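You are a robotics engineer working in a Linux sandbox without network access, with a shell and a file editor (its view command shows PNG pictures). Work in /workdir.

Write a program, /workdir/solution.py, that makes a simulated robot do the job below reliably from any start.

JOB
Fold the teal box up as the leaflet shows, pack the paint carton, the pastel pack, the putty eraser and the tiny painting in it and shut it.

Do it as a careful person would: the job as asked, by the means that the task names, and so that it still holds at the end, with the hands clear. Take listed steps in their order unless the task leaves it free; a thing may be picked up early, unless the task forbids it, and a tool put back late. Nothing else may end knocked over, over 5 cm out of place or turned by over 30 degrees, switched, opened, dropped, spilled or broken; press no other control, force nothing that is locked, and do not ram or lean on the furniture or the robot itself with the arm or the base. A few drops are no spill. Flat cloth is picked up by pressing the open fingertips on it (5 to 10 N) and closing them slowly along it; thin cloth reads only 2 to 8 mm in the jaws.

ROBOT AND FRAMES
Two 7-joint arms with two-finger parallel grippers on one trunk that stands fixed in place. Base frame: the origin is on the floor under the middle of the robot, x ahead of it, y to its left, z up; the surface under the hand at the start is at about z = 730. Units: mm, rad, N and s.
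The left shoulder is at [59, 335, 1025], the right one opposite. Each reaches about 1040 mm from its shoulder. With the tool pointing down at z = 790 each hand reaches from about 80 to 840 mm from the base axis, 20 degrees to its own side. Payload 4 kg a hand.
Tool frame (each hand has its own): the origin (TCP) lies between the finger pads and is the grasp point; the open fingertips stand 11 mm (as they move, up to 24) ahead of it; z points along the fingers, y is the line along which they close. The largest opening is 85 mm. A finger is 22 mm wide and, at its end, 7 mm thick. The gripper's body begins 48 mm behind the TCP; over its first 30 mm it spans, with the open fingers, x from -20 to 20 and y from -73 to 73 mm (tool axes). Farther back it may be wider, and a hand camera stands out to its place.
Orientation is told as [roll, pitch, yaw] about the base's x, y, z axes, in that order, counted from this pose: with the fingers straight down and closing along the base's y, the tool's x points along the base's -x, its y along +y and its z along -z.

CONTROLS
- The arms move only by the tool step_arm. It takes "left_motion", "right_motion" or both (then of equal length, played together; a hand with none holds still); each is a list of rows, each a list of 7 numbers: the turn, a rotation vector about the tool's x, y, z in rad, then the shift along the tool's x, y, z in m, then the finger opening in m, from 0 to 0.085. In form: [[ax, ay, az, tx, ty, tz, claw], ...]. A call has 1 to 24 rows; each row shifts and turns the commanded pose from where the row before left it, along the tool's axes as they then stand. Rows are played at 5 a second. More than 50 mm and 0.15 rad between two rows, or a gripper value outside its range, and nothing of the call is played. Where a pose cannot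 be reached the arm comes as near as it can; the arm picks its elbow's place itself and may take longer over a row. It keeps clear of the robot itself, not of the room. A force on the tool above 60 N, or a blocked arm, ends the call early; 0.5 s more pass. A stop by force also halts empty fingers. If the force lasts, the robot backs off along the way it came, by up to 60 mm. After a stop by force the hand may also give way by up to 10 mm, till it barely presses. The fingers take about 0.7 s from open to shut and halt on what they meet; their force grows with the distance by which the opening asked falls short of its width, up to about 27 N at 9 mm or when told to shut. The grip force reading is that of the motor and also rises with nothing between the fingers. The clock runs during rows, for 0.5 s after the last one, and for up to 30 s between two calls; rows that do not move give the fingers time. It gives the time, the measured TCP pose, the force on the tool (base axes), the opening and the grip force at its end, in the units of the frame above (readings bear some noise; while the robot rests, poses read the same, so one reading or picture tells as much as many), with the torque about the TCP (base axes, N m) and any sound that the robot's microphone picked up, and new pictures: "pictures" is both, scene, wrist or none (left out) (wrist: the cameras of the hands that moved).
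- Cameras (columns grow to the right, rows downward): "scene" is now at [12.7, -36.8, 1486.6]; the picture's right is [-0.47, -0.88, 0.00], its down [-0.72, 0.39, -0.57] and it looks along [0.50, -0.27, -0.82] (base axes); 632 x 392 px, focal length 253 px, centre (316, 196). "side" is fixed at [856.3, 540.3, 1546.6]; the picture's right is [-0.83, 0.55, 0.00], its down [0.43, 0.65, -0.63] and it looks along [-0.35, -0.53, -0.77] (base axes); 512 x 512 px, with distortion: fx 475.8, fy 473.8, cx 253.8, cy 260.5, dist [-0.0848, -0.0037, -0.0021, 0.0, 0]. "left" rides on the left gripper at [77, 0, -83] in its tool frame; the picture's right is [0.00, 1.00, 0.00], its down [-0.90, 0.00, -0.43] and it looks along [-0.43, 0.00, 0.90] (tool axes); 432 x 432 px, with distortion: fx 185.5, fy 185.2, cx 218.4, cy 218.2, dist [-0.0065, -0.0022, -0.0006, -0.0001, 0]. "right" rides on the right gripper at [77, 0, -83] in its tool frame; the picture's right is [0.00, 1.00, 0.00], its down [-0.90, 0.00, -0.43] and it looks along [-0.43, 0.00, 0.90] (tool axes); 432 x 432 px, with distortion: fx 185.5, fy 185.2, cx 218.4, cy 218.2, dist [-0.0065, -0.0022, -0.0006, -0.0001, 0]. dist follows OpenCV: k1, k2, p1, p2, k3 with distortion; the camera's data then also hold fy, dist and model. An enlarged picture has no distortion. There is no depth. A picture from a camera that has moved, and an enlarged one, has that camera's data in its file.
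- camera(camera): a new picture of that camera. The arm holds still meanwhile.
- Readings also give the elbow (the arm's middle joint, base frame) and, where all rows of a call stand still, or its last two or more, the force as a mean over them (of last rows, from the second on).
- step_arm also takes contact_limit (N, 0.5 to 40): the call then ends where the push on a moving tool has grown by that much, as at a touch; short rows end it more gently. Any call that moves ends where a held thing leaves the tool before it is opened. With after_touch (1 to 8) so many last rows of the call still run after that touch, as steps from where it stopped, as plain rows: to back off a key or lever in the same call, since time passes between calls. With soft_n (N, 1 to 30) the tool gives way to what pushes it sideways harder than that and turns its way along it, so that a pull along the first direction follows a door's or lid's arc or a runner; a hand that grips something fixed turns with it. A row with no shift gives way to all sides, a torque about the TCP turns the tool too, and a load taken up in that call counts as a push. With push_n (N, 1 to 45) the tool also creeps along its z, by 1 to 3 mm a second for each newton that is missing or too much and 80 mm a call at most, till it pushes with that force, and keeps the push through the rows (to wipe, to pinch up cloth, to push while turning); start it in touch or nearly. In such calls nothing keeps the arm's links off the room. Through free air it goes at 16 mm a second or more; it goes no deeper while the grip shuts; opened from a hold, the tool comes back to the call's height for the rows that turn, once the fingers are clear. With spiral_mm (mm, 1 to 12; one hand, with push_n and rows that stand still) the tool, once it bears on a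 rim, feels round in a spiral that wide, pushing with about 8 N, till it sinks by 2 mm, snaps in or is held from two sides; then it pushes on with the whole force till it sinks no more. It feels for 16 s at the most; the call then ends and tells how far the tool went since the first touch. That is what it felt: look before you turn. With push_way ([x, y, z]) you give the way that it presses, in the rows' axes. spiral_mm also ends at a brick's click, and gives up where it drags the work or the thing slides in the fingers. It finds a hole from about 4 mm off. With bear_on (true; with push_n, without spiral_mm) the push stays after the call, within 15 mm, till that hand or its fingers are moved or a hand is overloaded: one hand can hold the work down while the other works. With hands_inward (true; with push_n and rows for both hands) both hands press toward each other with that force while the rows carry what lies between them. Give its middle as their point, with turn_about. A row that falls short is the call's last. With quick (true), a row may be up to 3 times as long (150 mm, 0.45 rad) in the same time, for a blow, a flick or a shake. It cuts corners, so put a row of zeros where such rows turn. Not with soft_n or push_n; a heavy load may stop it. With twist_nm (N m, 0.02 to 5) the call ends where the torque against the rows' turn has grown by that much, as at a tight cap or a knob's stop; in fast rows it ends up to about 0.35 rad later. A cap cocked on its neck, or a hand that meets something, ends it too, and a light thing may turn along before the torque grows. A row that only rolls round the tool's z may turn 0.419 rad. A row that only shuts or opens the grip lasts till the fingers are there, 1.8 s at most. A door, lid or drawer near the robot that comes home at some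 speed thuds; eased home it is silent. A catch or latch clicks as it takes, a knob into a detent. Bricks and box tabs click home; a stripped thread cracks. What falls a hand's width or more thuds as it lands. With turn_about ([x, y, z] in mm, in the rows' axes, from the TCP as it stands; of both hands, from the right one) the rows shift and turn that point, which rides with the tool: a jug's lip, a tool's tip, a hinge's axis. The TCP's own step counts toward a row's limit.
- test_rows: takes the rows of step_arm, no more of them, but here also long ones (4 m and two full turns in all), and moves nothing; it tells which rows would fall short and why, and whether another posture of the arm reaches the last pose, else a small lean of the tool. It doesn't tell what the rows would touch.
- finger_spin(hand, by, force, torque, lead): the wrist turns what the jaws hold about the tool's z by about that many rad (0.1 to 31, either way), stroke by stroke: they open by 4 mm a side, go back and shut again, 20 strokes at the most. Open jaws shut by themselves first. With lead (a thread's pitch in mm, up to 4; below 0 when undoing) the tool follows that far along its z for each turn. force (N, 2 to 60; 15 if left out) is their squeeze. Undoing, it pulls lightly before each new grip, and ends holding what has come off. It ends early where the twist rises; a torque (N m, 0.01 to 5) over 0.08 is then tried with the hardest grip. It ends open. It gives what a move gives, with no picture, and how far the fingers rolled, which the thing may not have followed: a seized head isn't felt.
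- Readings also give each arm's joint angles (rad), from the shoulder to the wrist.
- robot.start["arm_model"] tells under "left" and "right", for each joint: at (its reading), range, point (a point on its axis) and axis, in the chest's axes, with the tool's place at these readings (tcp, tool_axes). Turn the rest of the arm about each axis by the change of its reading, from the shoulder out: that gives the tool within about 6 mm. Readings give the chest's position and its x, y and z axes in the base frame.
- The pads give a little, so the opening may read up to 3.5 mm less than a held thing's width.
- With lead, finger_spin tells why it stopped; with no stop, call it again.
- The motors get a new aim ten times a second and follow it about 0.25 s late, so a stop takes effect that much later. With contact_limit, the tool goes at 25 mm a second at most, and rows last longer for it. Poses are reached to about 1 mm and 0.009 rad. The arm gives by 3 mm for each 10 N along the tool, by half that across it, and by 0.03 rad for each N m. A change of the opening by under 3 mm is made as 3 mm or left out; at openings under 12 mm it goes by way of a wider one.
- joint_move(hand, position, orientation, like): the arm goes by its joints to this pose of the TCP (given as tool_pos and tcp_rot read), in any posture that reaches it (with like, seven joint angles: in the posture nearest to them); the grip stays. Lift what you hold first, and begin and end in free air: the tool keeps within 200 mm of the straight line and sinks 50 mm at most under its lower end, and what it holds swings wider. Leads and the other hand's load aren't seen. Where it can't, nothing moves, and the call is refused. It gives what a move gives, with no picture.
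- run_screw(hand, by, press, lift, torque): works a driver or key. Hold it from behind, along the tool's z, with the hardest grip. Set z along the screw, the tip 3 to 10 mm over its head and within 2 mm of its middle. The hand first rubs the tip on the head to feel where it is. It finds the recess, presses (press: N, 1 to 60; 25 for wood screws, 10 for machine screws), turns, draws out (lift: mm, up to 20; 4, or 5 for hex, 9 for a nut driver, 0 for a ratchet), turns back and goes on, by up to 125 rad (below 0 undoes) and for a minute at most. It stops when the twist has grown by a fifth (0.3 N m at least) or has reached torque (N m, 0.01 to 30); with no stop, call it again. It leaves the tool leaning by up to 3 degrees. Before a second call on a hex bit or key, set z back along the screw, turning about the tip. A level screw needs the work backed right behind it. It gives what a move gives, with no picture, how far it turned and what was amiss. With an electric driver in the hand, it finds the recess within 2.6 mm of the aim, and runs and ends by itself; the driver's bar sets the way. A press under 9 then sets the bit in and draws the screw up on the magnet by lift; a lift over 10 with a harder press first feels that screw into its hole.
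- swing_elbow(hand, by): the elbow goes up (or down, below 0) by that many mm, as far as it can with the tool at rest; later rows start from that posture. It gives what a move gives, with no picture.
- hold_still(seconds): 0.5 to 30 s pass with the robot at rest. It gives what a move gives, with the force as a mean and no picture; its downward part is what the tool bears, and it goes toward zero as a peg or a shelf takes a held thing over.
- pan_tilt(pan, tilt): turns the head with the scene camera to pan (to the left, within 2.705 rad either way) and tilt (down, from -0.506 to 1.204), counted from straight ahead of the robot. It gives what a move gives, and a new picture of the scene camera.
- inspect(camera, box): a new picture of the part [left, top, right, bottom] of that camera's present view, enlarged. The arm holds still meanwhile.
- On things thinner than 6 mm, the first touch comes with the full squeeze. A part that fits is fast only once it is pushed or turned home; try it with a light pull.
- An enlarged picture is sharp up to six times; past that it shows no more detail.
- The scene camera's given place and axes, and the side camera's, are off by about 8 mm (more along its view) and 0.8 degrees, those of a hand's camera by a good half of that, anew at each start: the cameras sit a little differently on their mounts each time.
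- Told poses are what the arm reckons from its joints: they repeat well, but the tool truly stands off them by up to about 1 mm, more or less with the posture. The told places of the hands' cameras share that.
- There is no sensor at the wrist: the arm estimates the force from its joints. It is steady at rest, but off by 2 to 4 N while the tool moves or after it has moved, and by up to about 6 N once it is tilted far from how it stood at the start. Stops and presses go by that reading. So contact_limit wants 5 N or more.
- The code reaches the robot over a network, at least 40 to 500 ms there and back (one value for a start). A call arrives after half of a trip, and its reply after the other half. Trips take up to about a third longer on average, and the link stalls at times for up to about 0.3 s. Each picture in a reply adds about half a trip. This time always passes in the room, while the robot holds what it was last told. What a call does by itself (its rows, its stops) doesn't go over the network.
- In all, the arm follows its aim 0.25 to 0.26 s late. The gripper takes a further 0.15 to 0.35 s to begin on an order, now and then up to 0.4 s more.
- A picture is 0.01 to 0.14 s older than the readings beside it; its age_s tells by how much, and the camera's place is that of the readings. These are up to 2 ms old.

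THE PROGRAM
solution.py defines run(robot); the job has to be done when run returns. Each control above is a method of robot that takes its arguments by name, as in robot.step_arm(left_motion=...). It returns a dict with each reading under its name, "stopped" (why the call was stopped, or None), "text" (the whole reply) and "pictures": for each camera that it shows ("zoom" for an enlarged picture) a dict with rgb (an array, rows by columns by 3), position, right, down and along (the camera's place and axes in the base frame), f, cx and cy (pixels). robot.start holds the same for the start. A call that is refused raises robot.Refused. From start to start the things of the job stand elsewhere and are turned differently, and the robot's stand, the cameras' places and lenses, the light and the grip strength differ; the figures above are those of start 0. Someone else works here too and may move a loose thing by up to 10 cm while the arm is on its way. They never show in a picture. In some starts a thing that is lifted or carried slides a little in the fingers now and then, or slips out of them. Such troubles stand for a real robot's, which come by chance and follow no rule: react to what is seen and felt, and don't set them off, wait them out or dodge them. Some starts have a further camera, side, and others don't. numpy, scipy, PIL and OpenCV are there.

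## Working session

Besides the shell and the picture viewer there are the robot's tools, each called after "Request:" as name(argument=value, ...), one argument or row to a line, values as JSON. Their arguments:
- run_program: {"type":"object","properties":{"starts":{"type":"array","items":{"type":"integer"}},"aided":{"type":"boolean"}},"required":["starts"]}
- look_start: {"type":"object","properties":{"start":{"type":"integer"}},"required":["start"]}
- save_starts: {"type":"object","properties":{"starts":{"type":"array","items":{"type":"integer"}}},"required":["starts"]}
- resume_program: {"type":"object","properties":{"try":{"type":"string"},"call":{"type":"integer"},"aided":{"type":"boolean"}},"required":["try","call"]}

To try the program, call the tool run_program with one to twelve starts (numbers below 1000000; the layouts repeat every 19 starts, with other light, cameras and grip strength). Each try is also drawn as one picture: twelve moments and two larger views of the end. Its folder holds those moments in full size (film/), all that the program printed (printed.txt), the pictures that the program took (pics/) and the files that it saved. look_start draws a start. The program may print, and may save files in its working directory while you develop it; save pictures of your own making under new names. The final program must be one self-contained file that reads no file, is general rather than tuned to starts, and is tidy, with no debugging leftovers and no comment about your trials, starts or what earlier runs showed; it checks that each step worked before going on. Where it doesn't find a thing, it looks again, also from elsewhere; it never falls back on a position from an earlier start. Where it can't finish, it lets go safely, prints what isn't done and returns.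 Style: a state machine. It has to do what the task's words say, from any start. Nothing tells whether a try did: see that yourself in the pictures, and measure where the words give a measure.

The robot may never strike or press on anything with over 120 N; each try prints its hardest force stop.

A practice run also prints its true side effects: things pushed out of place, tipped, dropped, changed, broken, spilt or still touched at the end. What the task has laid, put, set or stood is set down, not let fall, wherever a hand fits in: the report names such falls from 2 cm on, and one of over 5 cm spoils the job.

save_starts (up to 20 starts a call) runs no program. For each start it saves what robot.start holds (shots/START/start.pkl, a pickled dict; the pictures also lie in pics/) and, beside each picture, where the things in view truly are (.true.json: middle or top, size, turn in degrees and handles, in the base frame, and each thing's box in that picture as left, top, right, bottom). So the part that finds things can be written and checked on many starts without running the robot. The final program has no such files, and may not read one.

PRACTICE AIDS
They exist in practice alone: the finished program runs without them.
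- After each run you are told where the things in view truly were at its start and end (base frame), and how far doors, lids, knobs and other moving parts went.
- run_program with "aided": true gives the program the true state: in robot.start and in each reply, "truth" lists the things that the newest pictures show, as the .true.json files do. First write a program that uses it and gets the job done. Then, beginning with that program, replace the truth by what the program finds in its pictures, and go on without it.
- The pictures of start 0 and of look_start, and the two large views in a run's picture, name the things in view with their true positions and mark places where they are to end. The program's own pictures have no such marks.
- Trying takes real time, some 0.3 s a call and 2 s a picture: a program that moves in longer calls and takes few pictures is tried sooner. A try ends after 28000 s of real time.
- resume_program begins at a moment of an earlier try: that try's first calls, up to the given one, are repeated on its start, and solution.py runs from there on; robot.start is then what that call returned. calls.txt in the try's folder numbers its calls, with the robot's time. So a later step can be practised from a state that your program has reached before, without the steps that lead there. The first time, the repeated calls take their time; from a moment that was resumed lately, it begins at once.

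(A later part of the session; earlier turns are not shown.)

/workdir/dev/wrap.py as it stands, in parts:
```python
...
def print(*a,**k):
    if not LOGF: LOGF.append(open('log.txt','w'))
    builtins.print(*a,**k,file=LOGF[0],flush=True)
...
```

```bash
cd /workdir; cat src/e_folder.py
```

```text
# ---------------------------------------------------------------- handling the card

CLAMP_STAGES = [(-35, 16, 24), (-15, 16, 24), (0, 13, 27), (10, 7, 28), (21, 2, 26)]


def ray(angle):
    """A direction across the box, as (v, z): 0 points to the lid and 90 up."""
    return vec(cos(angle), sin(angle))


def on_inner_wall(wall, top, inner, distance):
    """A point (v, z) on the outer face of the inner wall, for the angles of its three creases."""
    angles = 180 - np.cumsum([wall, top, inner])
    return (vec(-81.6, BOARD / 2) + 48.1 * ray(angles[0]) + 6.8 * ray(angles[1])
            + distance * ray(angles[2]) + BOARD / 2 * ray(angles[2] + 90))


def on_lid(wall, lid, distance):
    """A point (v, z) on the outer face of the lid, for the angles of its two creases."""
    return (vec(81.5, BOARD / 2) + 48.2 * ray(wall) + distance * ray(wall + lid)
            + BOARD / 2 * ray(wall + lid - 90))


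def along_lid(wing, tilt):
    """Tool axes that point down the lid toward its crease, tilted out to clear the flap."""
    side = PANELS[wing].out[0]
    return turn(Z, -side * tilt) @ turn(X, -90) @ down(90 + 90 * side)


def wing_pinch(box, wing, angle, width=0):
    """The pose that has the top of a wing between the pads, with the wing at an angle."""
    point = PANELS[wing].hinge + 27 * PANELS[wing].out + 35 * Y
    return box.bent({wing: angle}).tip(wing, point, along_lid(wing, 17), width)


def wing_clamp(box, wing, depth, behind, before):
    """The pose with the pads behind and before the lid, at a depth past the crease of a wing."""
    axes = along_lid(wing, np.interp(depth, [-30, 15], [3, 20]))
    point = PANELS[wing].hinge + 30 * Y + (before - behind) / 2 * Z - depth * PANELS[wing].out
    return box.tip("lid", point + 11 * axes[:, 0], axes, before + behind)


class Folder:
    """The moves that hold, slide and bend the box, wherever it was last seen."""

    def __init__(self, rig, eyes):
        self.rig = rig
        self.eyes = eyes
        self.lifts = Counter()

    @property
    def frame(self):
        return self.eyes.box.frame

    def at(self, point, axes, width=0):
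        return self.frame.tip(point, axes, width)

    def jaws(self, u, first, second, yaw):
        """The pose with the pads' ends at two points (v, z), the one with less v first."""
        dv, dz = second - first
        axes = turn(X, np.degrees(np.arctan2(dz, dv))) @ down(yaw)
        return self.at((u, *(first + second) / 2), axes, np.hypot(dv, dz))

    def within_reach(self, hand, point, axes, limit=25):
        """The tool axes, leaned along the box if the point cannot be reached otherwise."""
        pose = leaned(hand, self.at(point, axes), self.frame.axes[:, 0], limit)
        return self.frame.axes.T @ pose.axes

    def travel(self, hand, pose, height=130):
        self.rig.travel(hand, pose, self.frame.origin[2] + height)

    def tip_height(self, hand):
        return self.rig.fingertips(hand)[2] - self.frame.origin[2]

    def follow(self, hand, path, corrections=2, **options):
        """Go along a path and make up at its end for what the arm gives under load."""
        self.rig.go(hand, *path, settle=2, **options)
        for _ in range(corrections):
            self.rig.shift(hand, np.clip(path[-1].p - self.rig.pose(hand).p, -5, 5), settle=2)

    def bear_down(self, hand, force):
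        """Keep pressing straight down, giving way sideways so as not to drag the box.

        An outstretched arm may not manage the whole force; then it presses with less.
        """
        way = (self.rig.aim[hand].axes.T @ -Z).tolist()
        for push in range(force, force - 16, -5):
            with suppress(Jam):
                self.rig.go(hand, self.rig.aim[hand], settle=10, push_n=push, push_way=way,
                            soft_n=3, bear_on=True)
                return
        raise Jam("the hand cannot bear down")

    def hold(self, hand, point, axes, width, force):
        """Press a flat panel on the table."""
        axes = self.within_reach(hand, (*point, 0), axes, 20)
        self.travel(hand, self.at((*point, BOARD + 2 + lead(axes, -Z)), axes, width))
        self.bear_down(hand, force)

    def ease_off(self, hand):
        self.rig.sync(hand)
        self.rig.shift(hand, Z * (0.5 * max(0, self.rig.force(hand)[2]) + 2), step=5, settle=0)

    def release(self, hand):
        """Ease a pressing hand off and raise it."""
        self.ease_off(hand)
        self.rig.shift(hand, 30 * Z)
        self.rig.sync(hand)

    def withdraw(self, hand):
        """Open fingers that pinch something, and draw the hand back along them."""
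        rig = self.rig
        self.ease_off(hand)
        if rig.width(hand) > rig.aim[hand].width + 1.5:
            rig.grip(hand, 85 if rig.width(hand) < 20 else min(85, rig.width(hand) + 15), settle=6)
        back = -rig.aim[hand].axes[:, 2]
        rig.shift(hand, 20 * back, step=4, settle=0)
        rig.shift(hand, back * np.clip((190 - self.tip_height(hand)) / max(back[2], 0.1), 0, 260))

    def slide(self, contacts, frames):
        """Take the flat blank between the hands by two opposite edges and slide it along."""
        def poses(stages):
            return {hand: [contact_pose(hand, frame, contact, gap, height)
                           for frame, gap, height in stages] for hand, contact in contacts.items()}

        start, end = frames[0], frames[-1]
        for hand, path in poses([(start, 10, 110)]).items():
            self.travel(hand, path[0], 180)
        self.rig.play(poses([(start, 10, 10)]))
        self.rig.play(poses([(start, 10, -1), (start, -3, -1)]), step=5, settle=2)
        self.rig.play(poses([(frame, -3, -1) for frame in frames[1:]]), step=10, settle=2)
        self.rig.play(poses([(end, 8, 0), (end, 8, 110)]))

    def lift(self, hand, name, axes, angle):
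        """Raise a flat panel by the friction of a fingertip that pushes against its edge.

        Each further attempt meets the edge at another slant, in case the finger rode over it.
        """
        axes = turn(Z, (0, 3, -3)[self.lifts[name] % 3]) @ axes
        self.lifts[name] += 1
        rig, out, length = self.rig, PANELS[name].out, span(name)
        crease = PANELS[name].hinge * (1, 1, 0) + out * lead(axes, -out)

        def at(distance, height):
            return self.at(crease + out * distance + Z * height, axes)

        self.travel(hand, at(length + 5, lead(axes, -Z) + 5))
        rig.shift(hand, -9 * Z, settle=0, contact_limit=5)
        free, way = rig.force(hand), self.frame.axes @ out
        level = min(self.tip_height(hand), lead(axes, -Z)) - 1
        rig.go(hand, at(length + 5, level), at(length - 4, level), step=3)
        edge = rig.pose(hand).p
        for _ in range(8):
            push, weight = np.array([way, Z]) @ (rig.force(hand) - free)
            if push - 0.45 * max(weight, 0) > 17 or (edge - rig.pose(hand).p) @ way > 12:
                break
            rig.shift(hand, -way * np.clip((19.5 - push) / 2, 1, 4) + Z * np.clip(weight / 3, 0, 3))
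        start = rig.aim[hand]
        radius = length - (rig.pose(hand).p - start.p) @ way
        rig.go(hand, *(start._replace(p=start.p + radius * (way * (cos(a) - 1) + Z * sin(a))
                                      + Z * min(a / 2, 4))
                       for a in (2, 4, 6, 9, 12, 16, *np.linspace(20, angle, 12))))
        top = length * sin(angle) + 8
        rig.go(hand, at(length * cos(angle) + 8, top), at(length + 6, top), step=10)

    def sweep(self, name, axes, first, last):
        """Poses in which the shut fingers stand against the back of a panel as it turns."""
        panel, length = PANELS[name], span(name)
        fingers = FINGERS @ axes.T
        poses = []
        for angle in np.linspace(first, last, int(abs(last - first) / 8) + 2):
            overlap = np.interp(angle, [90, 140], [18, 13])
            edge = length * sin(angle) - BOARD / 2 * cos(angle)
            height = edge - overlap * (1 if angle < 90 else sin(angle))
            height = max(height, 1.5 + lead(axes, -Z))
            near = fingers[fingers[:, 2] + height <= max(edge, 2) + 0.5]
            distance = np.max(((height + near[:, 2]) * cos(angle) + BOARD / 2) / sin(angle)
                              - near @ panel.out)
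            poses.append(self.at(panel.hinge + panel.out * distance + Z * height, axes))
        return poses

    def bend(self, hand, name, axes, first, last, seconds):
        """Push a raised panel on to an angle and keep it there while the crease sets."""
        path = self.sweep(name, axes, first, last)
        outside = path[0].p + 6 * self.frame.axes @ PANELS[name].out
        self.travel(hand, path[0]._replace(p=outside), 100)
        self.follow(hand, path, step=8)
        self.rig.wait(seconds)
        self.rig.go(hand, *self.sweep(name, axes, last, min(75, last - 20)), step=10)
        self.rig.shift(hand, 50 * Z)

    def swing_ear(self, hand, name, axes, last):
        """Sweep an ear of a standing side inward and keep it there while the crease sets."""
        side, end = PANELS[PANELS[name].parent], PANELS[name]
        crease = side.hinge * (1, 0, 0) + end.hinge * (0, 1, 0) + 14 * Z
        fingers = FINGERS[FINGERS[:, 2] > -34] @ axes.T

        def at(angle, gap=0):
            along = end.out * cos(angle) - side.out * sin(angle)
            behind = end.out * sin(angle) + side.out * cos(angle)
            depth = fingers @ behind
            contact = np.average(fingers @ along, weights=np.exp((depth.min() - depth) / 1.5))
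            return self.at(crease + along * (36 - contact)
                           + behind * (BOARD / 2 + gap - depth.min()), axes)

        first = min(-25, self.eyes.box.angles[name] - 10)
        self.travel(hand, at(first, 10), 100)
        self.follow(hand, [at(angle) for angle in np.linspace(first, last, 18)])
        self.rig.wait(12)
        self.rig.go(hand, *(at(angle) for angle in np.linspace(last, 70, 8)))
        self.rig.shift(hand, 60 * Z)

    def pinch(self, hand, crease, outward, axes):
        """Take a half-raised panel by its faces just above its crease, and stand it upright."""
        def at(distance, height, width):
            return self.at((0, crease + outward * distance, height), axes, width)

        self.travel(hand, at(9, 70, 70), 100)
        self.rig.go(hand, at(9, 12, 70))
        self.rig.go(hand, at(2.5, 12, 40), at(0, 12, 15), at(0, 12, 0), settle=4)
        return self.rig.width(hand) > 1.5

    def raise_front(self):
        """Draw the front wall up by the inner wall."""
        def at(angle):
            lean = np.interp(angle, [30, 65], [0, 24])
            point = vec(-81.6, BOARD / 2) + 54.9 * ray(180 - angle) + 10.5 * ray(90 - lean)
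            return self.at((0, *point), turn(X, -lean) @ down(180))

        if self.pinch(R, -136.5, -1, down(180)):
            self.rig.go(R, *(at(angle) for angle in range(5, 66, 5)), step=5)
            self.rig.wait(5)
        held = self.rig.width(R) > 1.5
        self.rig.grip(R, 50)
        self.rig.shift(R, 60 * Z)
        return held

    def roll_front(self):
        """Roll the inner wall over the ears between the jaws. True if they shut on both walls."""
        u, across = 45, ray(30)
        path = []
        for wall, inner, width, gap in ((25, 48, 0.01, 22), (35, 48, 0.01, 14), (45, 48, 0.01, 10),
                                        (60, 52, 15, 7), (72, 62, 36, 5), (82, 72, 42, 2),
                                        (90, 82, 42, 0)):
            pad = on_inner_wall(wall, inner / 10, inner, 29) - gap * across
            path.append(self.jaws(u, pad - width * across, pad, 180))
        self.travel(R, path[0], 130)
        self.rig.go(R, *path[1:], step=6)
        path = []
        for total in range(95, 156, 10):
            outer = vec(-83.1, np.interp(total, [90, 115, 160], [43, 36, 20]))
            inner = min(total - 10, 100)
            path.append(self.jaws(u, outer, on_inner_wall(90, total - inner, inner, 32), 180))
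        self.rig.go(R, *path, step=3, swing=2.3, settle=2)
        self.rig.go(R, self.at((u, -74, 14), down(180), 18), step=3, settle=2)
        self.rig.go(R, self.at((u, -78, 14), down(180)), settle=4)
        return self.rig.width(R) < 24

    def seat_front(self):
        """Press the wall top down while the other hand draws the tabs into their slots."""
        press = leaned(L, self.at((-45, -81.5, 50), FROM_CORNER), limit=7, spare=25)
        self.release(L)
        self.rig.go(L, self.at((-30, 50, 110), FROM_BACK))
        self.rig.go(L, *(self.at(point, self.frame.axes.T @ press.axes)
                         for point in ((-35, -25, 110), (-45, -81.5, 85), (-45, -81.5, 64))))
        self.rig.shift(L, -14 * Z, settle=0, contact_limit=5)
        self.bear_down(L, 42)
        self.rig.shift(R, -7.5 * Z, step=1.5)
        self.rig.wait(12)
        self.rig.sync(R)
        self.rig.grip(R, 30, settle=10)
        self.rig.shift(R, 70 * Z)
        self.release(L)

    def press_front(self, u):
        """Press the top of the locked front wall level."""
        self.travel(R, self.at((u, -78, 62), down(90)), 110)
        self.rig.shift(R, -14 * Z, settle=0, contact_limit=5)
        self.bear_down(R, 44)
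        self.rig.wait(10)
        self.release(R)

    def raise_back(self):
        """Draw the lid and the back wall up by the flap."""
        def at(angle, pull):
            lean = np.interp(angle, [30, 62], [0, 25])
            point = vec(81.5, BOARD / 2) + (200.6 + pull) * ray(angle) + 10.5 * ray(90 + lean)
            return self.at((0, *point), turn(X, lean) @ down(0))

        if self.pinch(L, 282.1, 1, down(0)):
            self.rig.go(L, *(at(angle, min(3, angle / 5)) for angle in range(2, 63, 4)), step=12)
            self.rig.go(L, *(at(angle, 0) for angle in range(55, 29, -5)), step=12)
        self.rig.grip(L, 60)
        self.rig.shift(L, 50 * Z)

    def behind_lid(self, point):
        return self.at((0, *(point - 7 * ray(120))), turn(X, -60) @ down(180))

    def push_back(self):
        """Reach under the raised lid and push the back wall up, sliding down toward it."""
        crease = vec(81.5, BOARD / 2)
        self.travel(L, self.at((0, 340, 170), turn(X, -25) @ down(180)), 260)
        self.rig.go(L, self.behind_lid(crease + 250 * ray(20)))
        self.rig.go(L, *(self.behind_lid(crease + 180 * ray(angle))
                         for angle in (20, 30, 38, 46, 54, 62)), step=15)
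        self.rig.go(L, *(self.behind_lid(on_lid(wall, 15, distance))
                         for wall, distance in ((55, 100), (65, 65), (78, 35))), step=10)

    def set_back(self, lid):
        """Keep the back wall upright and the lid tipped by an angle while both creases set."""
        self.rig.go(L, self.behind_lid(on_lid(90, 15, 15)), step=10)
        self.follow(L, [self.behind_lid(on_lid(90, lid, 36))], 1, step=5)
        self.rig.wait(10)
        self.rig.go(L, *map(self.behind_lid, (on_lid(65, 15, 40), vec(200, 90), vec(290, 110))),
                    self.at((0, 340, 150), turn(X, -35) @ down(180)), step=15)

    def push_along(self, distance):
        """Slide the open box toward its lid, with two fingers against the front wall."""
        self.travel(R, self.at((0, -110, 30), FROM_FRONT, 85), 100)
        self.rig.go(R, self.at((0, distance - 93, 30), FROM_FRONT, 85), step=8)
        self.rig.go(R, self.at((0, distance - 115, 60), FROM_FRONT, 85))

    def way_out(self, wing, pose):
        """Back along the fingers and then up; over the far wing the wrist has to straighten."""
        near = leaned(L, pose._replace(p=pose.p - 70 * pose.axes[:, 2]))
        axes = down(hand_yaw(L, pose.axes)) if wing == "right wing" else near.axes
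        height = self.frame.origin[2] + 250 - axes[2, 2] * tip_length(pose.width)
        return near, leaned(L, Pose(vec(*near.p[:2], height), axes, pose.width))

    def come_to_wing(self, wing, pose):
        near, high = self.way_out(wing, pose)
        self.travel(L, high, 250)
        self.rig.go(L, near, pose, step=15)

    def leave_wing(self, wing):
        self.rig.go(L, *self.way_out(wing, self.rig.aim[L]), step=15)

    def turn_wing(self, wing):
        """Take a wing of the raised lid by its faces and turn it in."""
        box = self.eyes.box
        first = box.angles[wing]
        self.come_to_wing(wing, wing_pinch(box, wing, first, 45))
        self.rig.go(L, wing_pinch(box, wing, first), settle=5)
        if self.rig.width(L) > 1.5:
            self.rig.go(L, *(wing_pinch(box, wing, x) for x in np.linspace(first, 98, 20)))
            self.rig.wait(10)
            self.rig.go(L, *(wing_pinch(box, wing, x) for x in np.linspace(98, 58, 8)))
        self.rig.grip(L, 40, settle=4)
        self.leave_wing(wing)

    def clamp_wing(self, wing, angle):
        """Slide the jaws over a half-turned wing, and squeeze it to the lid till it has set."""
        box, depth = self.eyes.box, CLAMP_STAGES[-1][0]
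        gap = ((depth - 1) * sin(angle) + BOARD / 2) / -cos(angle)
        first, *path = (wing_clamp(box, wing, *stage) for stage in CLAMP_STAGES)
        shut = wing_clamp(box, wing, depth, 2, gap)
        self.come_to_wing(wing, first)
        self.follow(L, [*path, shut._replace(width=path[-1].width)], 1, step=4)
        self.rig.grip(L, shut.width, settle=4)
        self.rig.wait(12)
        self.rig.go(L, wing_clamp(box, wing, depth, 2, 26), wing_clamp(box, wing, 0, 12, 50),
                    step=4, settle=3)
        self.leave_wing(wing)

    def back_front(self):
        """Stand the fingers before the front wall, so that the box cannot slide off."""
        self.travel(R, self.at((0, -110, 38), FROM_FRONT), 100)
        self.rig.go(R, self.at((0, -93, 38), FROM_FRONT), step=8)

    def leave_front(self):
        self.rig.go(R, self.at((0, -103, 38), FROM_FRONT), step=1.5)
        self.rig.go(R, self.at((0, -135, 45), FROM_FRONT))

    def lid_jaws(self, angle, distance, height):
        """One pad behind the upright back wall and the other on the lid."""
        return self.jaws(0, on_lid(90, angle, distance), vec(84, height), 180)

    def roll_lid(self):
        """Tip the lid until its flap hangs over the front wall, then take it between the jaws.

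        The fingers stay shut while the push is hard, since one alone would give way.
        """
        stages = ((30, 32), (40, 32), (50, 32), (60, 36), (66, 55), (70, 80))
        path = [self.at((0, *on_lid(90, angle, distance)), turn(X, angle - 90) @ down(180))
                for angle, distance in stages]
        pad = on_lid(90, 70, 78)
        path += [self.jaws(0, pad, pad + width * ray(-14), 180) for width in range(12, 85, 6)]
        self.rig.go(L, *path, step=4, swing=3, settle=3)
        self.follow(L, [self.lid_jaws(70, 75, 40)], 1, step=4, swing=3)

    def tuck_flap(self):
        """Push the flap in behind the front wall and roll the lid down with it."""
        crease = vec(81.5, 49.6) + 152.4 * ray(160)
        path = []
        for angle in range(40, 101, 10):
            v, z = crease + 40 * ray(160 + angle) + BOARD / 2 * ray(70 + angle)
            path.append(self.at((0, v - 11, max(53, z - 8)), down(90)))
        self.follow(L, [self.lid_jaws(70, 75, 40)], 1)
        self.rig.go(R, self.at((0, -135, 78), down(90)))
        self.follow(R, [*path, self.at((0, -81.5, 53), down(90))], 1, step=4)
        for angle in (76, 82, 86, 90):
            self.rig.go(L, self.lid_jaws(angle, 74, 38), step=3, settle=2)
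        self.rig.go(R, self.at((0, -92, 55), down(90)), step=2)

    def press_lid(self):
        self.travel(R, self.at((0, -55, 70), down(90)), 115)
        self.rig.go(R, self.at((0, -55, 49), down(90)), step=5, settle=2)
        self.rig.wait(8)
        self.rig.shift(L, self.frame.axes @ vec(0, 20, 60))
        self.rig.shift(R, 60 * Z)
```

```bash
cd /workdir; sed -n 78,135p runs/093_start3283/calls.txt | awk '{printf "%s:%s:%s  ", $1,$2,substr($4,1,4)}'; echo; echo; grep -n camera runs/093_start3283/calls.txt | awk -F: '{printf "%s ",$1}'; echo; sed -n '/def off_slot/,/def park/p' src/f_job.py; tail -8 dev/wrap.py
```

```text
78:170.0:came  79:173.9:step  80:175.0:step  81:176.6:step  82:177.7:step  83:178.7:step  84:179.7:step  85:181.2:step  86:182.8:step  87:184.8:step  88:185.5:step  89:187.1:step  90:188.9:step  91:190.5:step  92:192.1:step  93:193.7:step  94:195.1:step  95:196.9:join  96:199.7:join  97:203.2:step  98:203.3:came  99:205.5:step  100:206.9:step  101:206.9:came  102:210.0:step  103:212.8:step  104:214.9:step  105:215.0:came  106:218.1:step  107:219.2:step  108:220.7:step  109:221.7:step  110:222.7:step  111:223.6:step  112:224.6:step  113:229.0:step  114:231.0:step  115:233.9:step  116:234.0:came  117:237.0:step  118:241.4:step  119:242.6:step  120:243.7:step  121:256.3:hold  122:259.2:step  123:260.4:step  124:263.0:step  125:263.1:came  126:265.6:step  127:267.1:step  128:268.1:step  129:270.9:step  130:273.9:step  131:277.5:step  132:277.6:came  133:281.4:step  134:284.2:step  135:285.6:step  

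8 9 11 12 17 19 22 25 27 29 40 43 47 58 67 74 78 98 101 105 116 125 132 136 145 154 163 172 184 195 217 225 228 232 241 250 256 260 271 278 282 303 314 318 329 341 351 361 368 370 376 383 385 391 398 400 406 413 415 421 428 443 464 
    def off_slot(self, view, name):
        """How far a thing sticks out of its slot."""
        thing, slot = THINGS[name], self.slot(name)
        frame, fit = fit_thing(view, thing, slot)
        if fit < 0.25:
            return np.inf
        self.things[name] = frame
        return distance_from(slot, thing.size, frame.to_base(rim(thing.size)[0])).max()


class Job:
    """The states of the job. Each does one step, looks at the result and names the next state."""

    def __init__(self, robot):
        self.rig = Rig(robot)
        self.eyes = Eyes(self.rig)
        self.folder = Folder(self.rig, self.eyes)
        self.packer = Packer(self.rig, self.eyes)
        self.visits = Counter()
        self.interrupted = None
        self.holding = None
        self.viewpoint = None
        self.moving = {}
        self.bend_to = {}
        self.packed = []
        self.slack = Counter()

    @property
    def angles(self):
        return self.eyes.box.angles

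    @property
    def lid_slope(self):
        return self.angles["back wall"] + self.angles["lid"]

    def step(self, state):
        """Carry out a state and return the next one."""
        self.visits[state] += 1
        if self.visits[state] > MOST_VISITS[state]:
            raise GiveUp(f"the step '{state}' keeps failing")
        try:
            return getattr(self, state)()
        except Slip:
            self.eyes.things[self.packer.name] = self.packer.under_hand()
            return "pack"
        except (Jam, self.rig.robot.Refused):
            if state != "recover":
                self.interrupted = state
            return "recover"

    def recover(self):
        """After a move that was stopped, take the hands off and see how the box stands."""
        if self.rig.carrying:
            return "put"
        self.hands_off()
        if self.viewpoint is None:
            return "survey"
        self.go_home()
        self.look()
        return RESTART.get(self.interrupted, self.interrupted)

    def hands_off(self):
        """Set down what is carried and draw both hands back, the one that holds the box last."""
        if self.rig.carrying:
            with suppress(Jam, Slip, self.rig.robot.Refused):
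                self.rig.shift(R, -120 * Z, step=5, contact_limit=6)
            self.rig.carrying = False
        order = (R, L) if self.holding and self.holding[0] == L else (L, R)
        self.holding = None
        for hand in order:
            with suppress(Jam, self.rig.robot.Refused):
                self.folder.withdraw(hand)

    def go_home(self):
        """Bring both arms into their plain postures, high over the table."""
        rig, high = self.rig, self.eyes.box.frame.origin[2] + 350
        for hand in (L, R):
            with suppress(Jam):
                rig.shift(hand, (high - rig.aim[hand].p[2]) * Z)
            rig.grip(hand, 85, settle=0)
        for hand, y in ((R, -290), (L, 300)):
            rig.take_posture(hand, Pose(vec(470, y, high), down(90), 85), HOME_POSTURE[hand])

    def look(self, viewpoint=None):
        """Find the box from a hand above it, and measure the creases that were being moved."""
        self.viewpoint = hand, u, v = viewpoint or self.viewpoint
        yaw, way = (0, 1) if hand == L else (180, -1)
        lowest = 310 if hand == L and self.angles["back wall"] > 15 else 235
        for aside, higher in ((0, 0), (50, 55), (110, 85)):
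            pose = self.folder.at((u + 57 * way, v + aside * way, lowest + higher), down(yaw), 85)
            far = np.linalg.norm((self.rig.aim[hand].p - self.eyes.box.frame.origin)[:2]) > 300
            self.folder.travel(hand, leaned(hand, pose), OVER_ALL if far else 180)
            view = self.eyes.view(hand)
            # A box that is held down stays where it was, so less of it needs to show.
            if self.eyes.track(view, self.moving) > (0.3 if self.holding else PLAIN):
                for name, limits in self.moving.items():
                    self.eyes.measure(view, name, *limits, self.moving)
                self.moving = {}
                return view
        raise GiveUp("the box cannot be made out")

    def park(self, hand):
    except GiveUp as e: print('\nGIVEUP',e);job.hands_off()
    except Exception: print('\n'+'\n'.join(l for l in traceback.format_exc().split('\n') if '^^' not in l)[-700:])
    print('\nEND',D.state,f'#{D.ncall} t{job.rig.state["time"]:.0f}',' '.join(f'{AB(n)}={a:.0f}' for n,a in D.ang.items()))
    pickle.dump(D.log,open('views.pkl','wb'))
    t=open('log.txt').read();builtins.print(t[t.rindex('\nEND')+1:].strip(),'|',' '.join(f'{k}{v}' for k,v in job.visits.items()),'| stops',t.count('STOP '),'err' if 'File "' in t else '',*re.findall('GIVEUP.*',t))
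AID_FRAME=AID_ANGLE=True;RESUME=None;STOP_AT=None;MAXV=40
TRACE='come_to_wing leave_wing push_along pinch raise_front roll_front seat_front press_front raise_back push_back set_back roll_lid tuck_flap press_lid'.split()
PEEK='roll_front seat_front press_front raise_back push_back set_back roll_lid tuck_flap'.split()
```

```bash
cd /workdir; cat > solution.py <<'EOF'
def run(robot):
    for l in robot.start["text"].split("\n"):
        if not l.startswith(("right_", "chest", "head")):
            print(l[:300])
EOF
```

```text
(no output)
```

Request:
resume_program(
  try="093_start3283",
  call=88,
)

```text
start 3283: the program ran to its end; ended at 186 s after 0 calls; force stops 1, the hardest at 60 N; side effects: none; picture: runs/094_start3283/film.png
truly, at the start (base frame, mm): teal box middle [435.0, 46.0, 731.0], turned 9.0 degrees; paint carton middle [352.0, -212.0, 740.0], turned 90.0 degrees; teal box inside top [435.0, 48.0, 733.0], turned 9.0 degrees; pastel pack middle [474.0, -259.0, 739.0], turned 171.0 degrees; putty eraser middle [600.0, -325.0, 738.0], turned 82.0 degrees; tiny painting middle [644.0, -217.0, 738.0], turned 165.0 degrees; teal box right side middle [559.0, 65.0, 731.0], turned to 0.0 degrees (shut 90.0, open 0.0); teal box right back ear middle [543.0, 169.0, 731.0], turned to 0.0 degrees (shut 90.0, open 0.0); teal box back wall middle [419.0, 151.0, 731.0], turned to -0.0 degrees (shut 90.0, open 0.0); teal box right front ear middle [575.0, -41.0, 731.0], turned to -0.0 degrees (shut 90.0, open 0.0); box leaflet middle [775.0, 175.0, 863.0], turned -80.0 degrees; teal box front wall middle [451.0, -58.0, 731.0], turned to -0.0 degrees (shut 90.0, open 0.0); teal box right lid wing middle [518.0, 271.0, 731.0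], turned to 0.0 degrees (shut 90.0, open 0.0); teal box wall top middle [455.0, -85.0, 731.0], turned to -0.0 degrees (shut 90.0, open 0.0); teal box lid middle [404.0, 250.0, 731.0], turned to -0.0 degrees (shut 90.0, open 0.0); teal box inner wall middle [459.0, -112.0, 731.0], turned to -0.0 degrees (shut 90.0, open 0.0)
truly, at the end (base frame, mm): teal box middle [464.0, 29.0, 731.0], turned 0.0 degrees; paint carton middle [352.0, -212.0, 740.0], turned 90.0 degrees; teal box inside top [464.0, 30.0, 733.0], turned 0.0 degrees; pastel pack middle [474.0, -259.0, 739.0], turned 171.0 degrees; putty eraser middle [600.0, -325.0, 738.0], turned 82.0 degrees; tiny painting middle [644.0, -217.0, 738.0], turned 165.0 degrees; teal box right side middle [568.0, 28.0, 756.0], turned to 85.0 degrees (shut 90.0, open 0.0); teal box front wall middle [464.0, -77.0, 732.0], turned to 0.4 degrees (shut 90.0, open 0.0); teal box back wall middle [465.0, 135.0, 732.0], turned to 0.1 degrees (shut 90.0, open 0.0); teal box right front ear middle [571.0, -79.0, 755.0], turned to -8.0 degrees (shut 90.0, open 0.0); teal box wall top middle [463.0, -104.0, 732.0], turned to -0.0 degrees (shut 90.0, open 0.0); teal box right back ear middle [573.0, 133.0, 755.0], turned to -8.1 degrees (shut 90.0, open 0.0); teal box inner wall middle [463.0, -131.0, 732.0], turned to -0.0 degrees (shut 90.0, open 0.0); teal box left side middle [339.0, 30.0, 732.0], turned to 0.3 degrees (shut 90.0, open 0.0); teal box left front ear middle [338.0, -78.0, 732.0], turned to 0.0 degrees (shut 90.0, open 0.0); teal box left back ear middle [340.0, 135.0, 732.0], turned to 0.4 degrees (shut 90.0, open 0.0)
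truly, parts that move: teal box right side turns from 90 (shut) to 0 (open) degrees: 0 at the start, 0 to 143.1 on the way, 85 at the end; teal box right back ear turns from 90 (shut) to 0 (open) degrees: 0 at the start, -19.7 to 0 on the way, -8.1 at the end; teal box back wall turns from 90 (shut) to 0 (open) degrees: -0 at the start, -0 to 0.1 on the way, 0.1 at the end; teal box right front ear turns from 90 (shut) to 0 (open) degrees: -0 at the start, -19.7 to -0 on the way, -8 at the end; teal box front wall turns from 90 (shut) to 0 (open) degrees: -0 at the start, -0 to 0.4 on the way, 0.4 at the end; teal box right lid wing turns from 90 (shut) to 0 (open) degrees: 0 at the start, 0 to 0 on the way, 0 at the end; teal box wall top turns from 90 (shut) to 0 (open) degrees: -0 at the start, -0 to -0 on the way, -0 at the end; teal box lid turns from 90 (shut) to 0 (open) degrees: -0 at the start, -0 to -0 on the way, -0 at the end
time: 185.5
left_tool_pos: [305.2, 27.4, 943.9]
left_tcp_rot: [0.002, 0.026, -0.01]
left_wrist_force: [0.0, 0.2, 0.1]
left_wrist_torque: [0.02, 0.15, 0.09]
left_width: 0.0
left_gripper_force: 27.4
left_joint angles: [0.286, 0.438, -0.812, 1.808, 0.335, 1.059, 1.93]
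left_elbow: [230.0, 287.9, 1408.1]
right joints allow a turn about the tool's z of: [1.92, -5.934]
stops so far: 1, the hardest at 60 N
```

Request:
resume_program(
  try="093_start3283",
  call=87,
)

```text
start 3283: the program ran to its end; ended at 185 s after 0 calls; force stops 1, the hardest at 60 N; side effects: set box is still touched; picture: runs/095_start3283/film.png
truly, at the start (base frame, mm): teal box middle [435.0, 46.0, 731.0], turned 9.0 degrees; paint carton middle [352.0, -212.0, 740.0], turned 90.0 degrees; teal box inside top [435.0, 48.0, 733.0], turned 9.0 degrees; pastel pack middle [474.0, -259.0, 739.0], turned 171.0 degrees; putty eraser middle [600.0, -325.0, 738.0], turned 82.0 degrees; tiny painting middle [644.0, -217.0, 738.0], turned 165.0 degrees; teal box right side middle [559.0, 65.0, 731.0], turned to 0.0 degrees (shut 90.0, open 0.0); teal box right back ear middle [543.0, 169.0, 731.0], turned to 0.0 degrees (shut 90.0, open 0.0); teal box back wall middle [419.0, 151.0, 731.0], turned to -0.0 degrees (shut 90.0, open 0.0); teal box right front ear middle [575.0, -41.0, 731.0], turned to -0.0 degrees (shut 90.0, open 0.0); box leaflet middle [775.0, 175.0, 863.0], turned -80.0 degrees; teal box front wall middle [451.0, -58.0, 731.0], turned to -0.0 degrees (shut 90.0, open 0.0); teal box right lid wing middle [518.0, 271.0, 731.0], turned to 0.0 degrees (shut 90.0, open 0.0); teal box wall top middle [455.0, -85.0, 731.0], turned to -0.0 degrees (shut 90.0, open 0.0); teal box lid middle [404.0, 250.0, 731.0], turned to -0.0 degrees (shut 90.0, open 0.0); teal box inner wall middle [459.0, -112.0, 731.0], turned to -0.0 degrees (shut 90.0, open 0.0)
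truly, at the end (base frame, mm): teal box middle [464.0, 29.0, 731.0], turned 0.0 degrees; paint carton middle [352.0, -212.0, 740.0], turned 90.0 degrees; teal box inside top [464.0, 30.0, 733.0], turned 0.0 degrees; pastel pack middle [474.0, -259.0, 739.0], turned 171.0 degrees; putty eraser middle [600.0, -325.0, 738.0], turned 82.0 degrees; tiny painting middle [644.0, -217.0, 738.0], turned 165.0 degrees; teal box right side middle [568.0, 28.0, 756.0], turned to 85.0 degrees (shut 90.0, open 0.0); teal box front wall middle [464.0, -77.0, 732.0], turned to 0.4 degrees (shut 90.0, open 0.0); teal box back wall middle [465.0, 135.0, 732.0], turned to 0.1 degrees (shut 90.0, open 0.0); teal box right front ear middle [571.0, -79.0, 755.0], turned to -8.0 degrees (shut 90.0, open 0.0); teal box wall top middle [463.0, -104.0, 732.0], turned to -0.0 degrees (shut 90.0, open 0.0); teal box right back ear middle [573.0, 133.0, 755.0], turned to -8.1 degrees (shut 90.0, open 0.0); teal box inner wall middle [463.0, -131.0, 732.0], turned to -0.0 degrees (shut 90.0, open 0.0); teal box left side middle [339.0, 30.0, 732.0], turned to 0.3 degrees (shut 90.0, open 0.0); teal box left front ear middle [338.0, -78.0, 732.0], turned to 0.0 degrees (shut 90.0, open 0.0); teal box left back ear middle [340.0, 135.0, 732.0], turned to 0.4 degrees (shut 90.0, open 0.0)
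truly, parts that move: teal box right side turns from 90 (shut) to 0 (open) degrees: 0 at the start, 0 to 143.1 on the way, 85 at the end; teal box right back ear turns from 90 (shut) to 0 (open) degrees: 0 at the start, -19.7 to 0 on the way, -8.1 at the end; teal box back wall turns from 90 (shut) to 0 (open) degrees: -0 at the start, -0 to 0.1 on the way, 0.1 at the end; teal box right front ear turns from 90 (shut) to 0 (open) degrees: -0 at the start, -19.7 to -0 on the way, -8 at the end; teal box front wall turns from 90 (shut) to 0 (open) degrees: -0 at the start, -0 to 0.4 on the way, 0.4 at the end; teal box right lid wing turns from 90 (shut) to 0 (open) degrees: 0 at the start, 0 to 0 on the way, 0 at the end; teal box wall top turns from 90 (shut) to 0 (open) degrees: -0 at the start, -0 to -0 on the way, -0 at the end; teal box lid turns from 90 (shut) to 0 (open) degrees: -0 at the start, -0 to -0 on the way, -0 at the end
time: 184.8
left_tool_pos: [305.1, 27.4, 944.1]
left_tcp_rot: [0.0, 0.026, -0.01]
left_wrist_force: [-0.1, 0.3, 0.1]
left_wrist_torque: [0.01, 0.14, 0.09]
left_width: 0.0
left_gripper_force: 27.4
left_joint angles: [0.286, 0.438, -0.813, 1.81, 0.335, 1.059, 1.93]
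left_elbow: [229.0, 287.9, 1408.1]
left joints allow a turn about the tool's z of: [1.92, -5.934]
stops so far: 1, the hardest at 60 N
```

```bash
cd /workdir; cp final_092.py solution.py
```

```text
(no output)
```

```bash
cd /workdir; cat > solution.py <<'EOF'
def run(robot):
    for l in robot.start["text"].split("\n"):
        if not l.startswith(("chest", "head")):
            print(l[:300])
EOF
```

```text
(no output)
```

Request:
resume_program(
  try="093_start3283",
  call=84,
)

```text
start 3283: the program ran to its end; ended at 180 s after 0 calls; force stops 1, the hardest at 60 N; side effects: set box is still touched; picture: runs/096_start3283/film.png
truly, at the start (base frame, mm): teal box middle [435.0, 46.0, 731.0], turned 9.0 degrees; paint carton middle [352.0, -212.0, 740.0], turned 90.0 degrees; teal box inside top [435.0, 48.0, 733.0], turned 9.0 degrees; pastel pack middle [474.0, -259.0, 739.0], turned 171.0 degrees; putty eraser middle [600.0, -325.0, 738.0], turned 82.0 degrees; tiny painting middle [644.0, -217.0, 738.0], turned 165.0 degrees; teal box right side middle [559.0, 65.0, 731.0], turned to 0.0 degrees (shut 90.0, open 0.0); teal box right back ear middle [543.0, 169.0, 731.0], turned to 0.0 degrees (shut 90.0, open 0.0); teal box back wall middle [419.0, 151.0, 731.0], turned to -0.0 degrees (shut 90.0, open 0.0); teal box right front ear middle [575.0, -41.0, 731.0], turned to -0.0 degrees (shut 90.0, open 0.0); box leaflet middle [775.0, 175.0, 863.0], turned -80.0 degrees; teal box front wall middle [451.0, -58.0, 731.0], turned to -0.0 degrees (shut 90.0, open 0.0); teal box right lid wing middle [518.0, 271.0, 731.0], turned to 0.0 degrees (shut 90.0, open 0.0); teal box wall top middle [455.0, -85.0, 731.0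], turned to -0.0 degrees (shut 90.0, open 0.0); teal box lid middle [404.0, 250.0, 731.0], turned to -0.0 degrees (shut 90.0, open 0.0); teal box inner wall middle [459.0, -112.0, 731.0], turned to -0.0 degrees (shut 90.0, open 0.0)
truly, at the end (base frame, mm): teal box middle [464.0, 29.0, 731.0], turned 0.0 degrees; paint carton middle [352.0, -212.0, 740.0], turned 90.0 degrees; teal box inside top [464.0, 30.0, 733.0], turned 0.0 degrees; pastel pack middle [474.0, -259.0, 739.0], turned 171.0 degrees; putty eraser middle [600.0, -325.0, 738.0], turned 82.0 degrees; tiny painting middle [644.0, -217.0, 738.0], turned 165.0 degrees; teal box left side middle [339.0, 30.0, 732.0], turned to 0.3 degrees (shut 90.0, open 0.0); teal box right side middle [568.0, 28.0, 756.0], turned to 85.0 degrees (shut 90.0, open 0.0); teal box front wall middle [463.0, -77.0, 732.0], turned to 0.4 degrees (shut 90.0, open 0.0); teal box left front ear middle [338.0, -78.0, 732.0], turned to 0.0 degrees (shut 90.0, open 0.0); teal box left back ear middle [340.0, 135.0, 732.0], turned to 0.4 degrees (shut 90.0, open 0.0); teal box back wall middle [465.0, 134.0, 732.0], turned to 0.1 degrees (shut 90.0, open 0.0); teal box right front ear middle [571.0, -79.0, 755.0], turned to -8.0 degrees (shut 90.0, open 0.0); teal box wall top middle [463.0, -105.0, 732.0], turned to -0.0 degrees (shut 90.0, open 0.0); teal box right back ear middle [572.0, 133.0, 755.0], turned to -8.1 degrees (shut 90.0, open 0.0); teal box inner wall middle [463.0, -132.0, 732.0], turned to -0.0 degrees (shut 90.0, open 0.0)
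truly, parts that move: teal box right side turns from 90 (shut) to 0 (open) degrees: 0 at the start, 0 to 143.1 on the way, 85 at the end; teal box right back ear turns from 90 (shut) to 0 (open) degrees: 0 at the start, -19.7 to 0 on the way, -8.1 at the end; teal box back wall turns from 90 (shut) to 0 (open) degrees: -0 at the start, -0 to 0.1 on the way, 0.1 at the end; teal box right front ear turns from 90 (shut) to 0 (open) degrees: -0 at the start, -19.7 to -0 on the way, -8 at the end; teal box front wall turns from 90 (shut) to 0 (open) degrees: -0 at the start, -0 to 0.4 on the way, 0.4 at the end; teal box right lid wing turns from 90 (shut) to 0 (open) degrees: 0 at the start, 0 to 0 on the way, 0 at the end; teal box wall top turns from 90 (shut) to 0 (open) degrees: -0 at the start, -0 to -0 on the way, -0 at the end; teal box lid turns from 90 (shut) to 0 (open) degrees: -0 at the start, -0 to -0 on the way, -0 at the end
time: 179.7
left_tool_pos: [300.7, 27.3, 754.2]
left_tcp_rot: [0.0, 0.028, -0.01]
left_wrist_force: [2.6, -1.8, 2.9]
left_wrist_torque: [0.19, 0.34, 0.05]
left_width: 0.0
left_gripper_force: 27.4
left_joint angles: [0.534, 0.757, -0.497, 2.03, 0.651, 0.531, 1.655]
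left_elbow: [310.0, 188.9, 1333.1]
right_tool_pos: [496.1, 19.4, 756.5]
right_tcp_rot: [0.009, -0.45, 1.566]
right_wrist_force: [-0.8, 0.0, 3.1]
right_wrist_torque: [0.26, -0.04, 0.09]
right_width: 50.1
right_gripper_force: 0.5
right_joint angles: [0.55, 0.859, 0.152, 1.719, -1.023, 0.618, -1.166]
right_elbow: [334.9, -168.0, 1299.1]
left joints allow a turn about the tool's z of: [1.92, -6.283]
stops so far: 1, the hardest at 60 N
stopped in row 2 (right hand): the force on the tool passed its limit at 60 N (the readings are from after the stop); the commanded pose is now the measured one
```

Request:
resume_program(
  try="093_start3283",
  call=83,
)

```text
start 3283: the program ran to its end; ended at 179 s after 0 calls; force stops 0; side effects: set box is still touched; set box left side is still touched; picture: runs/097_start3283/film.png
truly, at the start (base frame, mm): teal box middle [435.0, 46.0, 731.0], turned 9.0 degrees; paint carton middle [352.0, -212.0, 740.0], turned 90.0 degrees; teal box inside top [435.0, 48.0, 733.0], turned 9.0 degrees; pastel pack middle [474.0, -259.0, 739.0], turned 171.0 degrees; putty eraser middle [600.0, -325.0, 738.0], turned 82.0 degrees; tiny painting middle [644.0, -217.0, 738.0], turned 165.0 degrees; teal box right side middle [559.0, 65.0, 731.0], turned to 0.0 degrees (shut 90.0, open 0.0); teal box right back ear middle [543.0, 169.0, 731.0], turned to 0.0 degrees (shut 90.0, open 0.0); teal box back wall middle [419.0, 151.0, 731.0], turned to -0.0 degrees (shut 90.0, open 0.0); teal box right front ear middle [575.0, -41.0, 731.0], turned to -0.0 degrees (shut 90.0, open 0.0); box leaflet middle [775.0, 175.0, 863.0], turned -80.0 degrees; teal box front wall middle [451.0, -58.0, 731.0], turned to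 -0.0 degrees (shut 90.0, open 0.0); teal box right lid wing middle [518.0, 271.0, 731.0], turned to 0.0 degrees (shut 90.0, open 0.0); teal box wall top middle [455.0, -85.0, 731.0], turned to -0.0 degrees (shut 90.0, open 0.0); teal box lid middle [404.0, 250.0, 731.0], turned to -0.0 degrees (shut 90.0, open 0.0); teal box inner wall middle [459.0, -112.0, 731.0], turned to -0.0 degrees (shut 90.0, open 0.0)
truly, at the end (base frame, mm): teal box middle [459.0, 29.0, 731.0], turned 0.0 degrees; paint carton middle [352.0, -212.0, 740.0], turned 90.0 degrees; teal box inside top [459.0, 30.0, 733.0], turned 0.0 degrees; pastel pack middle [474.0, -259.0, 739.0], turned 171.0 degrees; putty eraser middle [600.0, -325.0, 738.0], turned 82.0 degrees; tiny painting middle [644.0, -217.0, 738.0], turned 165.0 degrees; teal box left side middle [333.0, 29.0, 732.0], turned to 0.1 degrees (shut 90.0, open 0.0); teal box right side middle [563.0, 29.0, 756.0], turned to 85.2 degrees (shut 90.0, open 0.0); teal box front wall middle [459.0, -77.0, 732.0], turned to 0.0 degrees (shut 90.0, open 0.0); teal box left front ear middle [334.0, -79.0, 732.0], turned to 0.0 degrees (shut 90.0, open 0.0); teal box left back ear middle [334.0, 134.0, 732.0], turned to 0.1 degrees (shut 90.0, open 0.0); teal box back wall middle [459.0, 134.0, 731.0], turned to 0.1 degrees (shut 90.0, open 0.0); teal box right front ear middle [567.0, -78.0, 755.0], turned to -8.0 degrees (shut 90.0, open 0.0); teal box wall top middle [459.0, -104.0, 732.0], turned to -0.0 degrees (shut 90.0, open 0.0); teal box right back ear middle [566.0, 134.0, 755.0], turned to -8.1 degrees (shut 90.0, open 0.0); teal box inner wall middle [459.0, -131.0, 732.0], turned to -0.0 degrees (shut 90.0, open 0.0)
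truly, parts that move: teal box right side turns from 90 (shut) to 0 (open) degrees: 0 at the start, 0 to 143.1 on the way, 85.2 at the end; teal box right back ear turns from 90 (shut) to 0 (open) degrees: 0 at the start, -19.7 to 0 on the way, -8.1 at the end; teal box back wall turns from 90 (shut) to 0 (open) degrees: -0 at the start, -0 to 0.1 on the way, 0.1 at the end; teal box right front ear turns from 90 (shut) to 0 (open) degrees: -0 at the start, -19.7 to -0 on the way, -8 at the end; teal box front wall turns from 90 (shut) to 0 (open) degrees: -0 at the start, -0 to -0 on the way, 0 at the end; teal box right lid wing turns from 90 (shut) to 0 (open) degrees: 0 at the start, 0 to 0 on the way, 0 at the end; teal box wall top turns from 90 (shut) to 0 (open) degrees: -0 at the start, -0 to -0 on the way, -0 at the end; teal box lid turns from 90 (shut) to 0 (open) degrees: -0 at the start, -0 to -0 on the way, -0 at the end
time: 178.7
left_tool_pos: [299.4, 27.2, 754.1]
left_tcp_rot: [0.0, 0.026, -0.005]
left_wrist_force: [-14.5, -0.9, 4.8]
left_wrist_torque: [0.02, 0.82, 0.13]
left_width: 0.0
left_gripper_force: 27.6
left_joint angles: [0.538, 0.756, -0.492, 2.032, 0.649, 0.529, 1.649]
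left_elbow: [309.0, 187.9, 1333.1]
right_tool_pos: [494.4, 20.9, 755.1]
right_tcp_rot: [0.018, -0.447, 1.567]
right_wrist_force: [-0.1, 0.2, 40.2]
right_still pressing with: 42
right_wrist_torque: [0.3, 0.13, 0.25]
right_width: 53.7
right_gripper_force: 13.3
right_joint angles: [0.557, 0.867, 0.161, 1.709, -1.012, 0.632, -1.178]
right_elbow: [335.9, -165.0, 1296.1]
left joints allow a turn about the tool's z of: [1.92, -6.283]
```

```bash
cd /workdir; cp final_092.py solution.py
```

```text
(no output)
```

```bash
cd /workdir; cmp solution.py final_092.py && echo "final in place"; cmp solution.py runs/093_start3283/solution.py && echo "same as run 093"; python3 - <<'EOF'
import glob,cv2,numpy as np
top=[];bot=[]
for d in sorted(glob.glob('runs/093_*')):
    p=sorted(glob.glob(d+'/pics/*_right.png'))
    left=sorted(glob.glob(d+'/pics/*_left.png'))[-1].split('/')[-1][:3]
    after=[x for x in p if x.split('/')[-1][:3]>left]
    print(d,len(after),'right-hand pictures after the folding')
    for row,f in((top,p[-3]),(bot,p[-1])):
        im=cv2.imread(f)[40:330,70:360].copy();cv2.putText(im,d[-4:],(4,18),0,0.6,(0,255,255),2);row.append(im)
blank=np.zeros_like(top[0]);top.append(blank);bot.append(blank)
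cv2.imwrite('pics/m093.png',np.vstack([np.hstack(top[:4]),np.hstack(bot[:4]),np.hstack(top[4:]),np.hstack(bot[4:])]))
EOF
```

```text
final in place
same as run 093
runs/093_start3223 16 right-hand pictures after the folding
runs/093_start3243 15 right-hand pictures after the folding
runs/093_start3263 15 right-hand pictures after the folding
runs/093_start3283 15 right-hand pictures after the folding
runs/093_start3303 19 right-hand pictures after the folding
runs/093_start3323 15 right-hand pictures after the folding
runs/093_start3343 15 right-hand pictures after the folding
```

View /workdir/pics/m093.png

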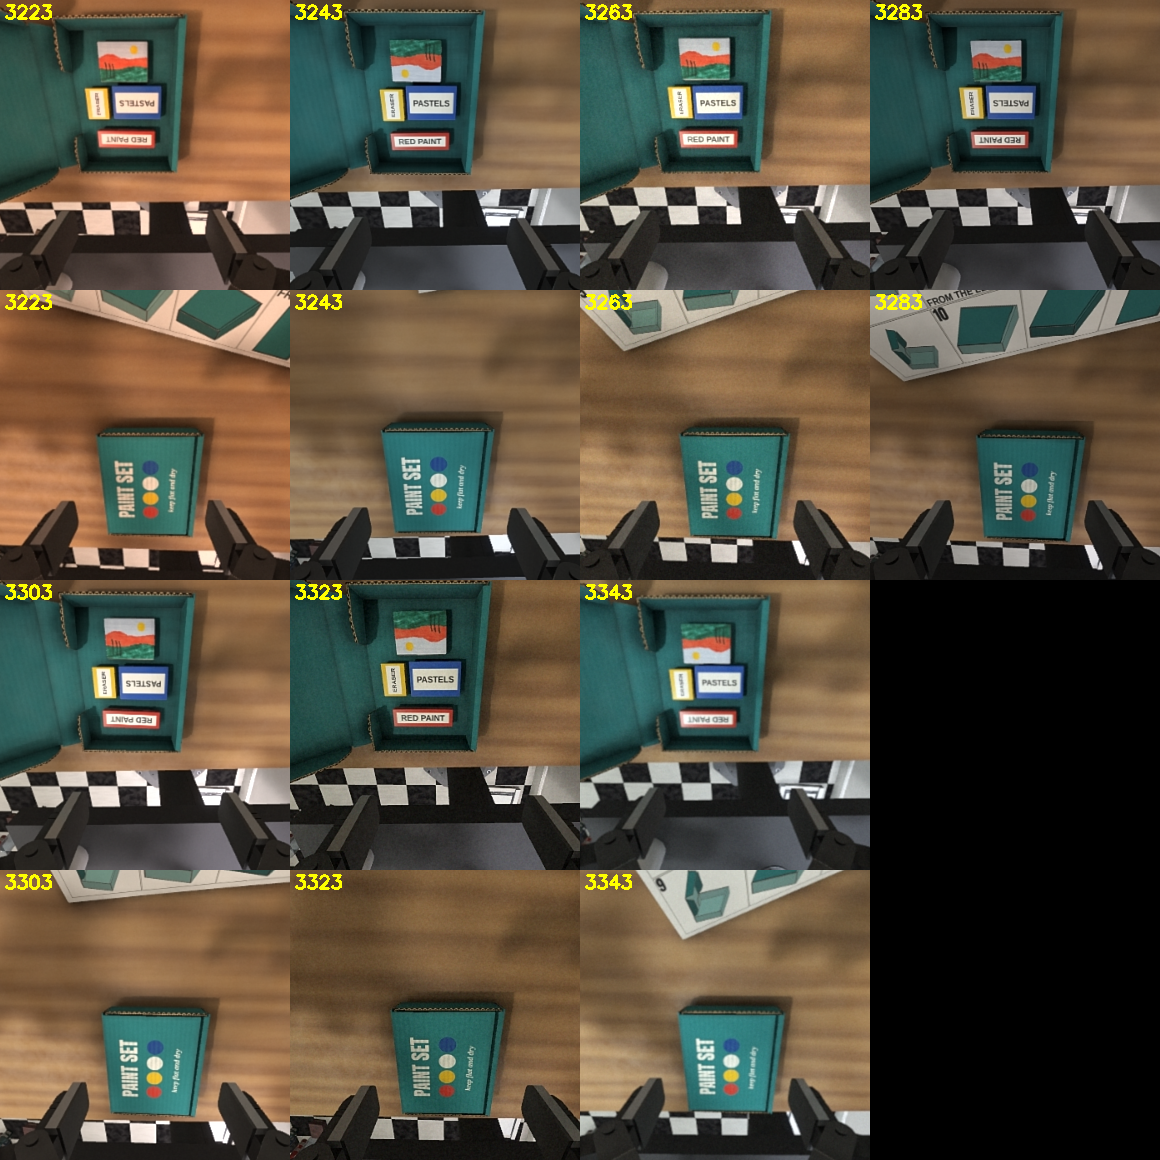

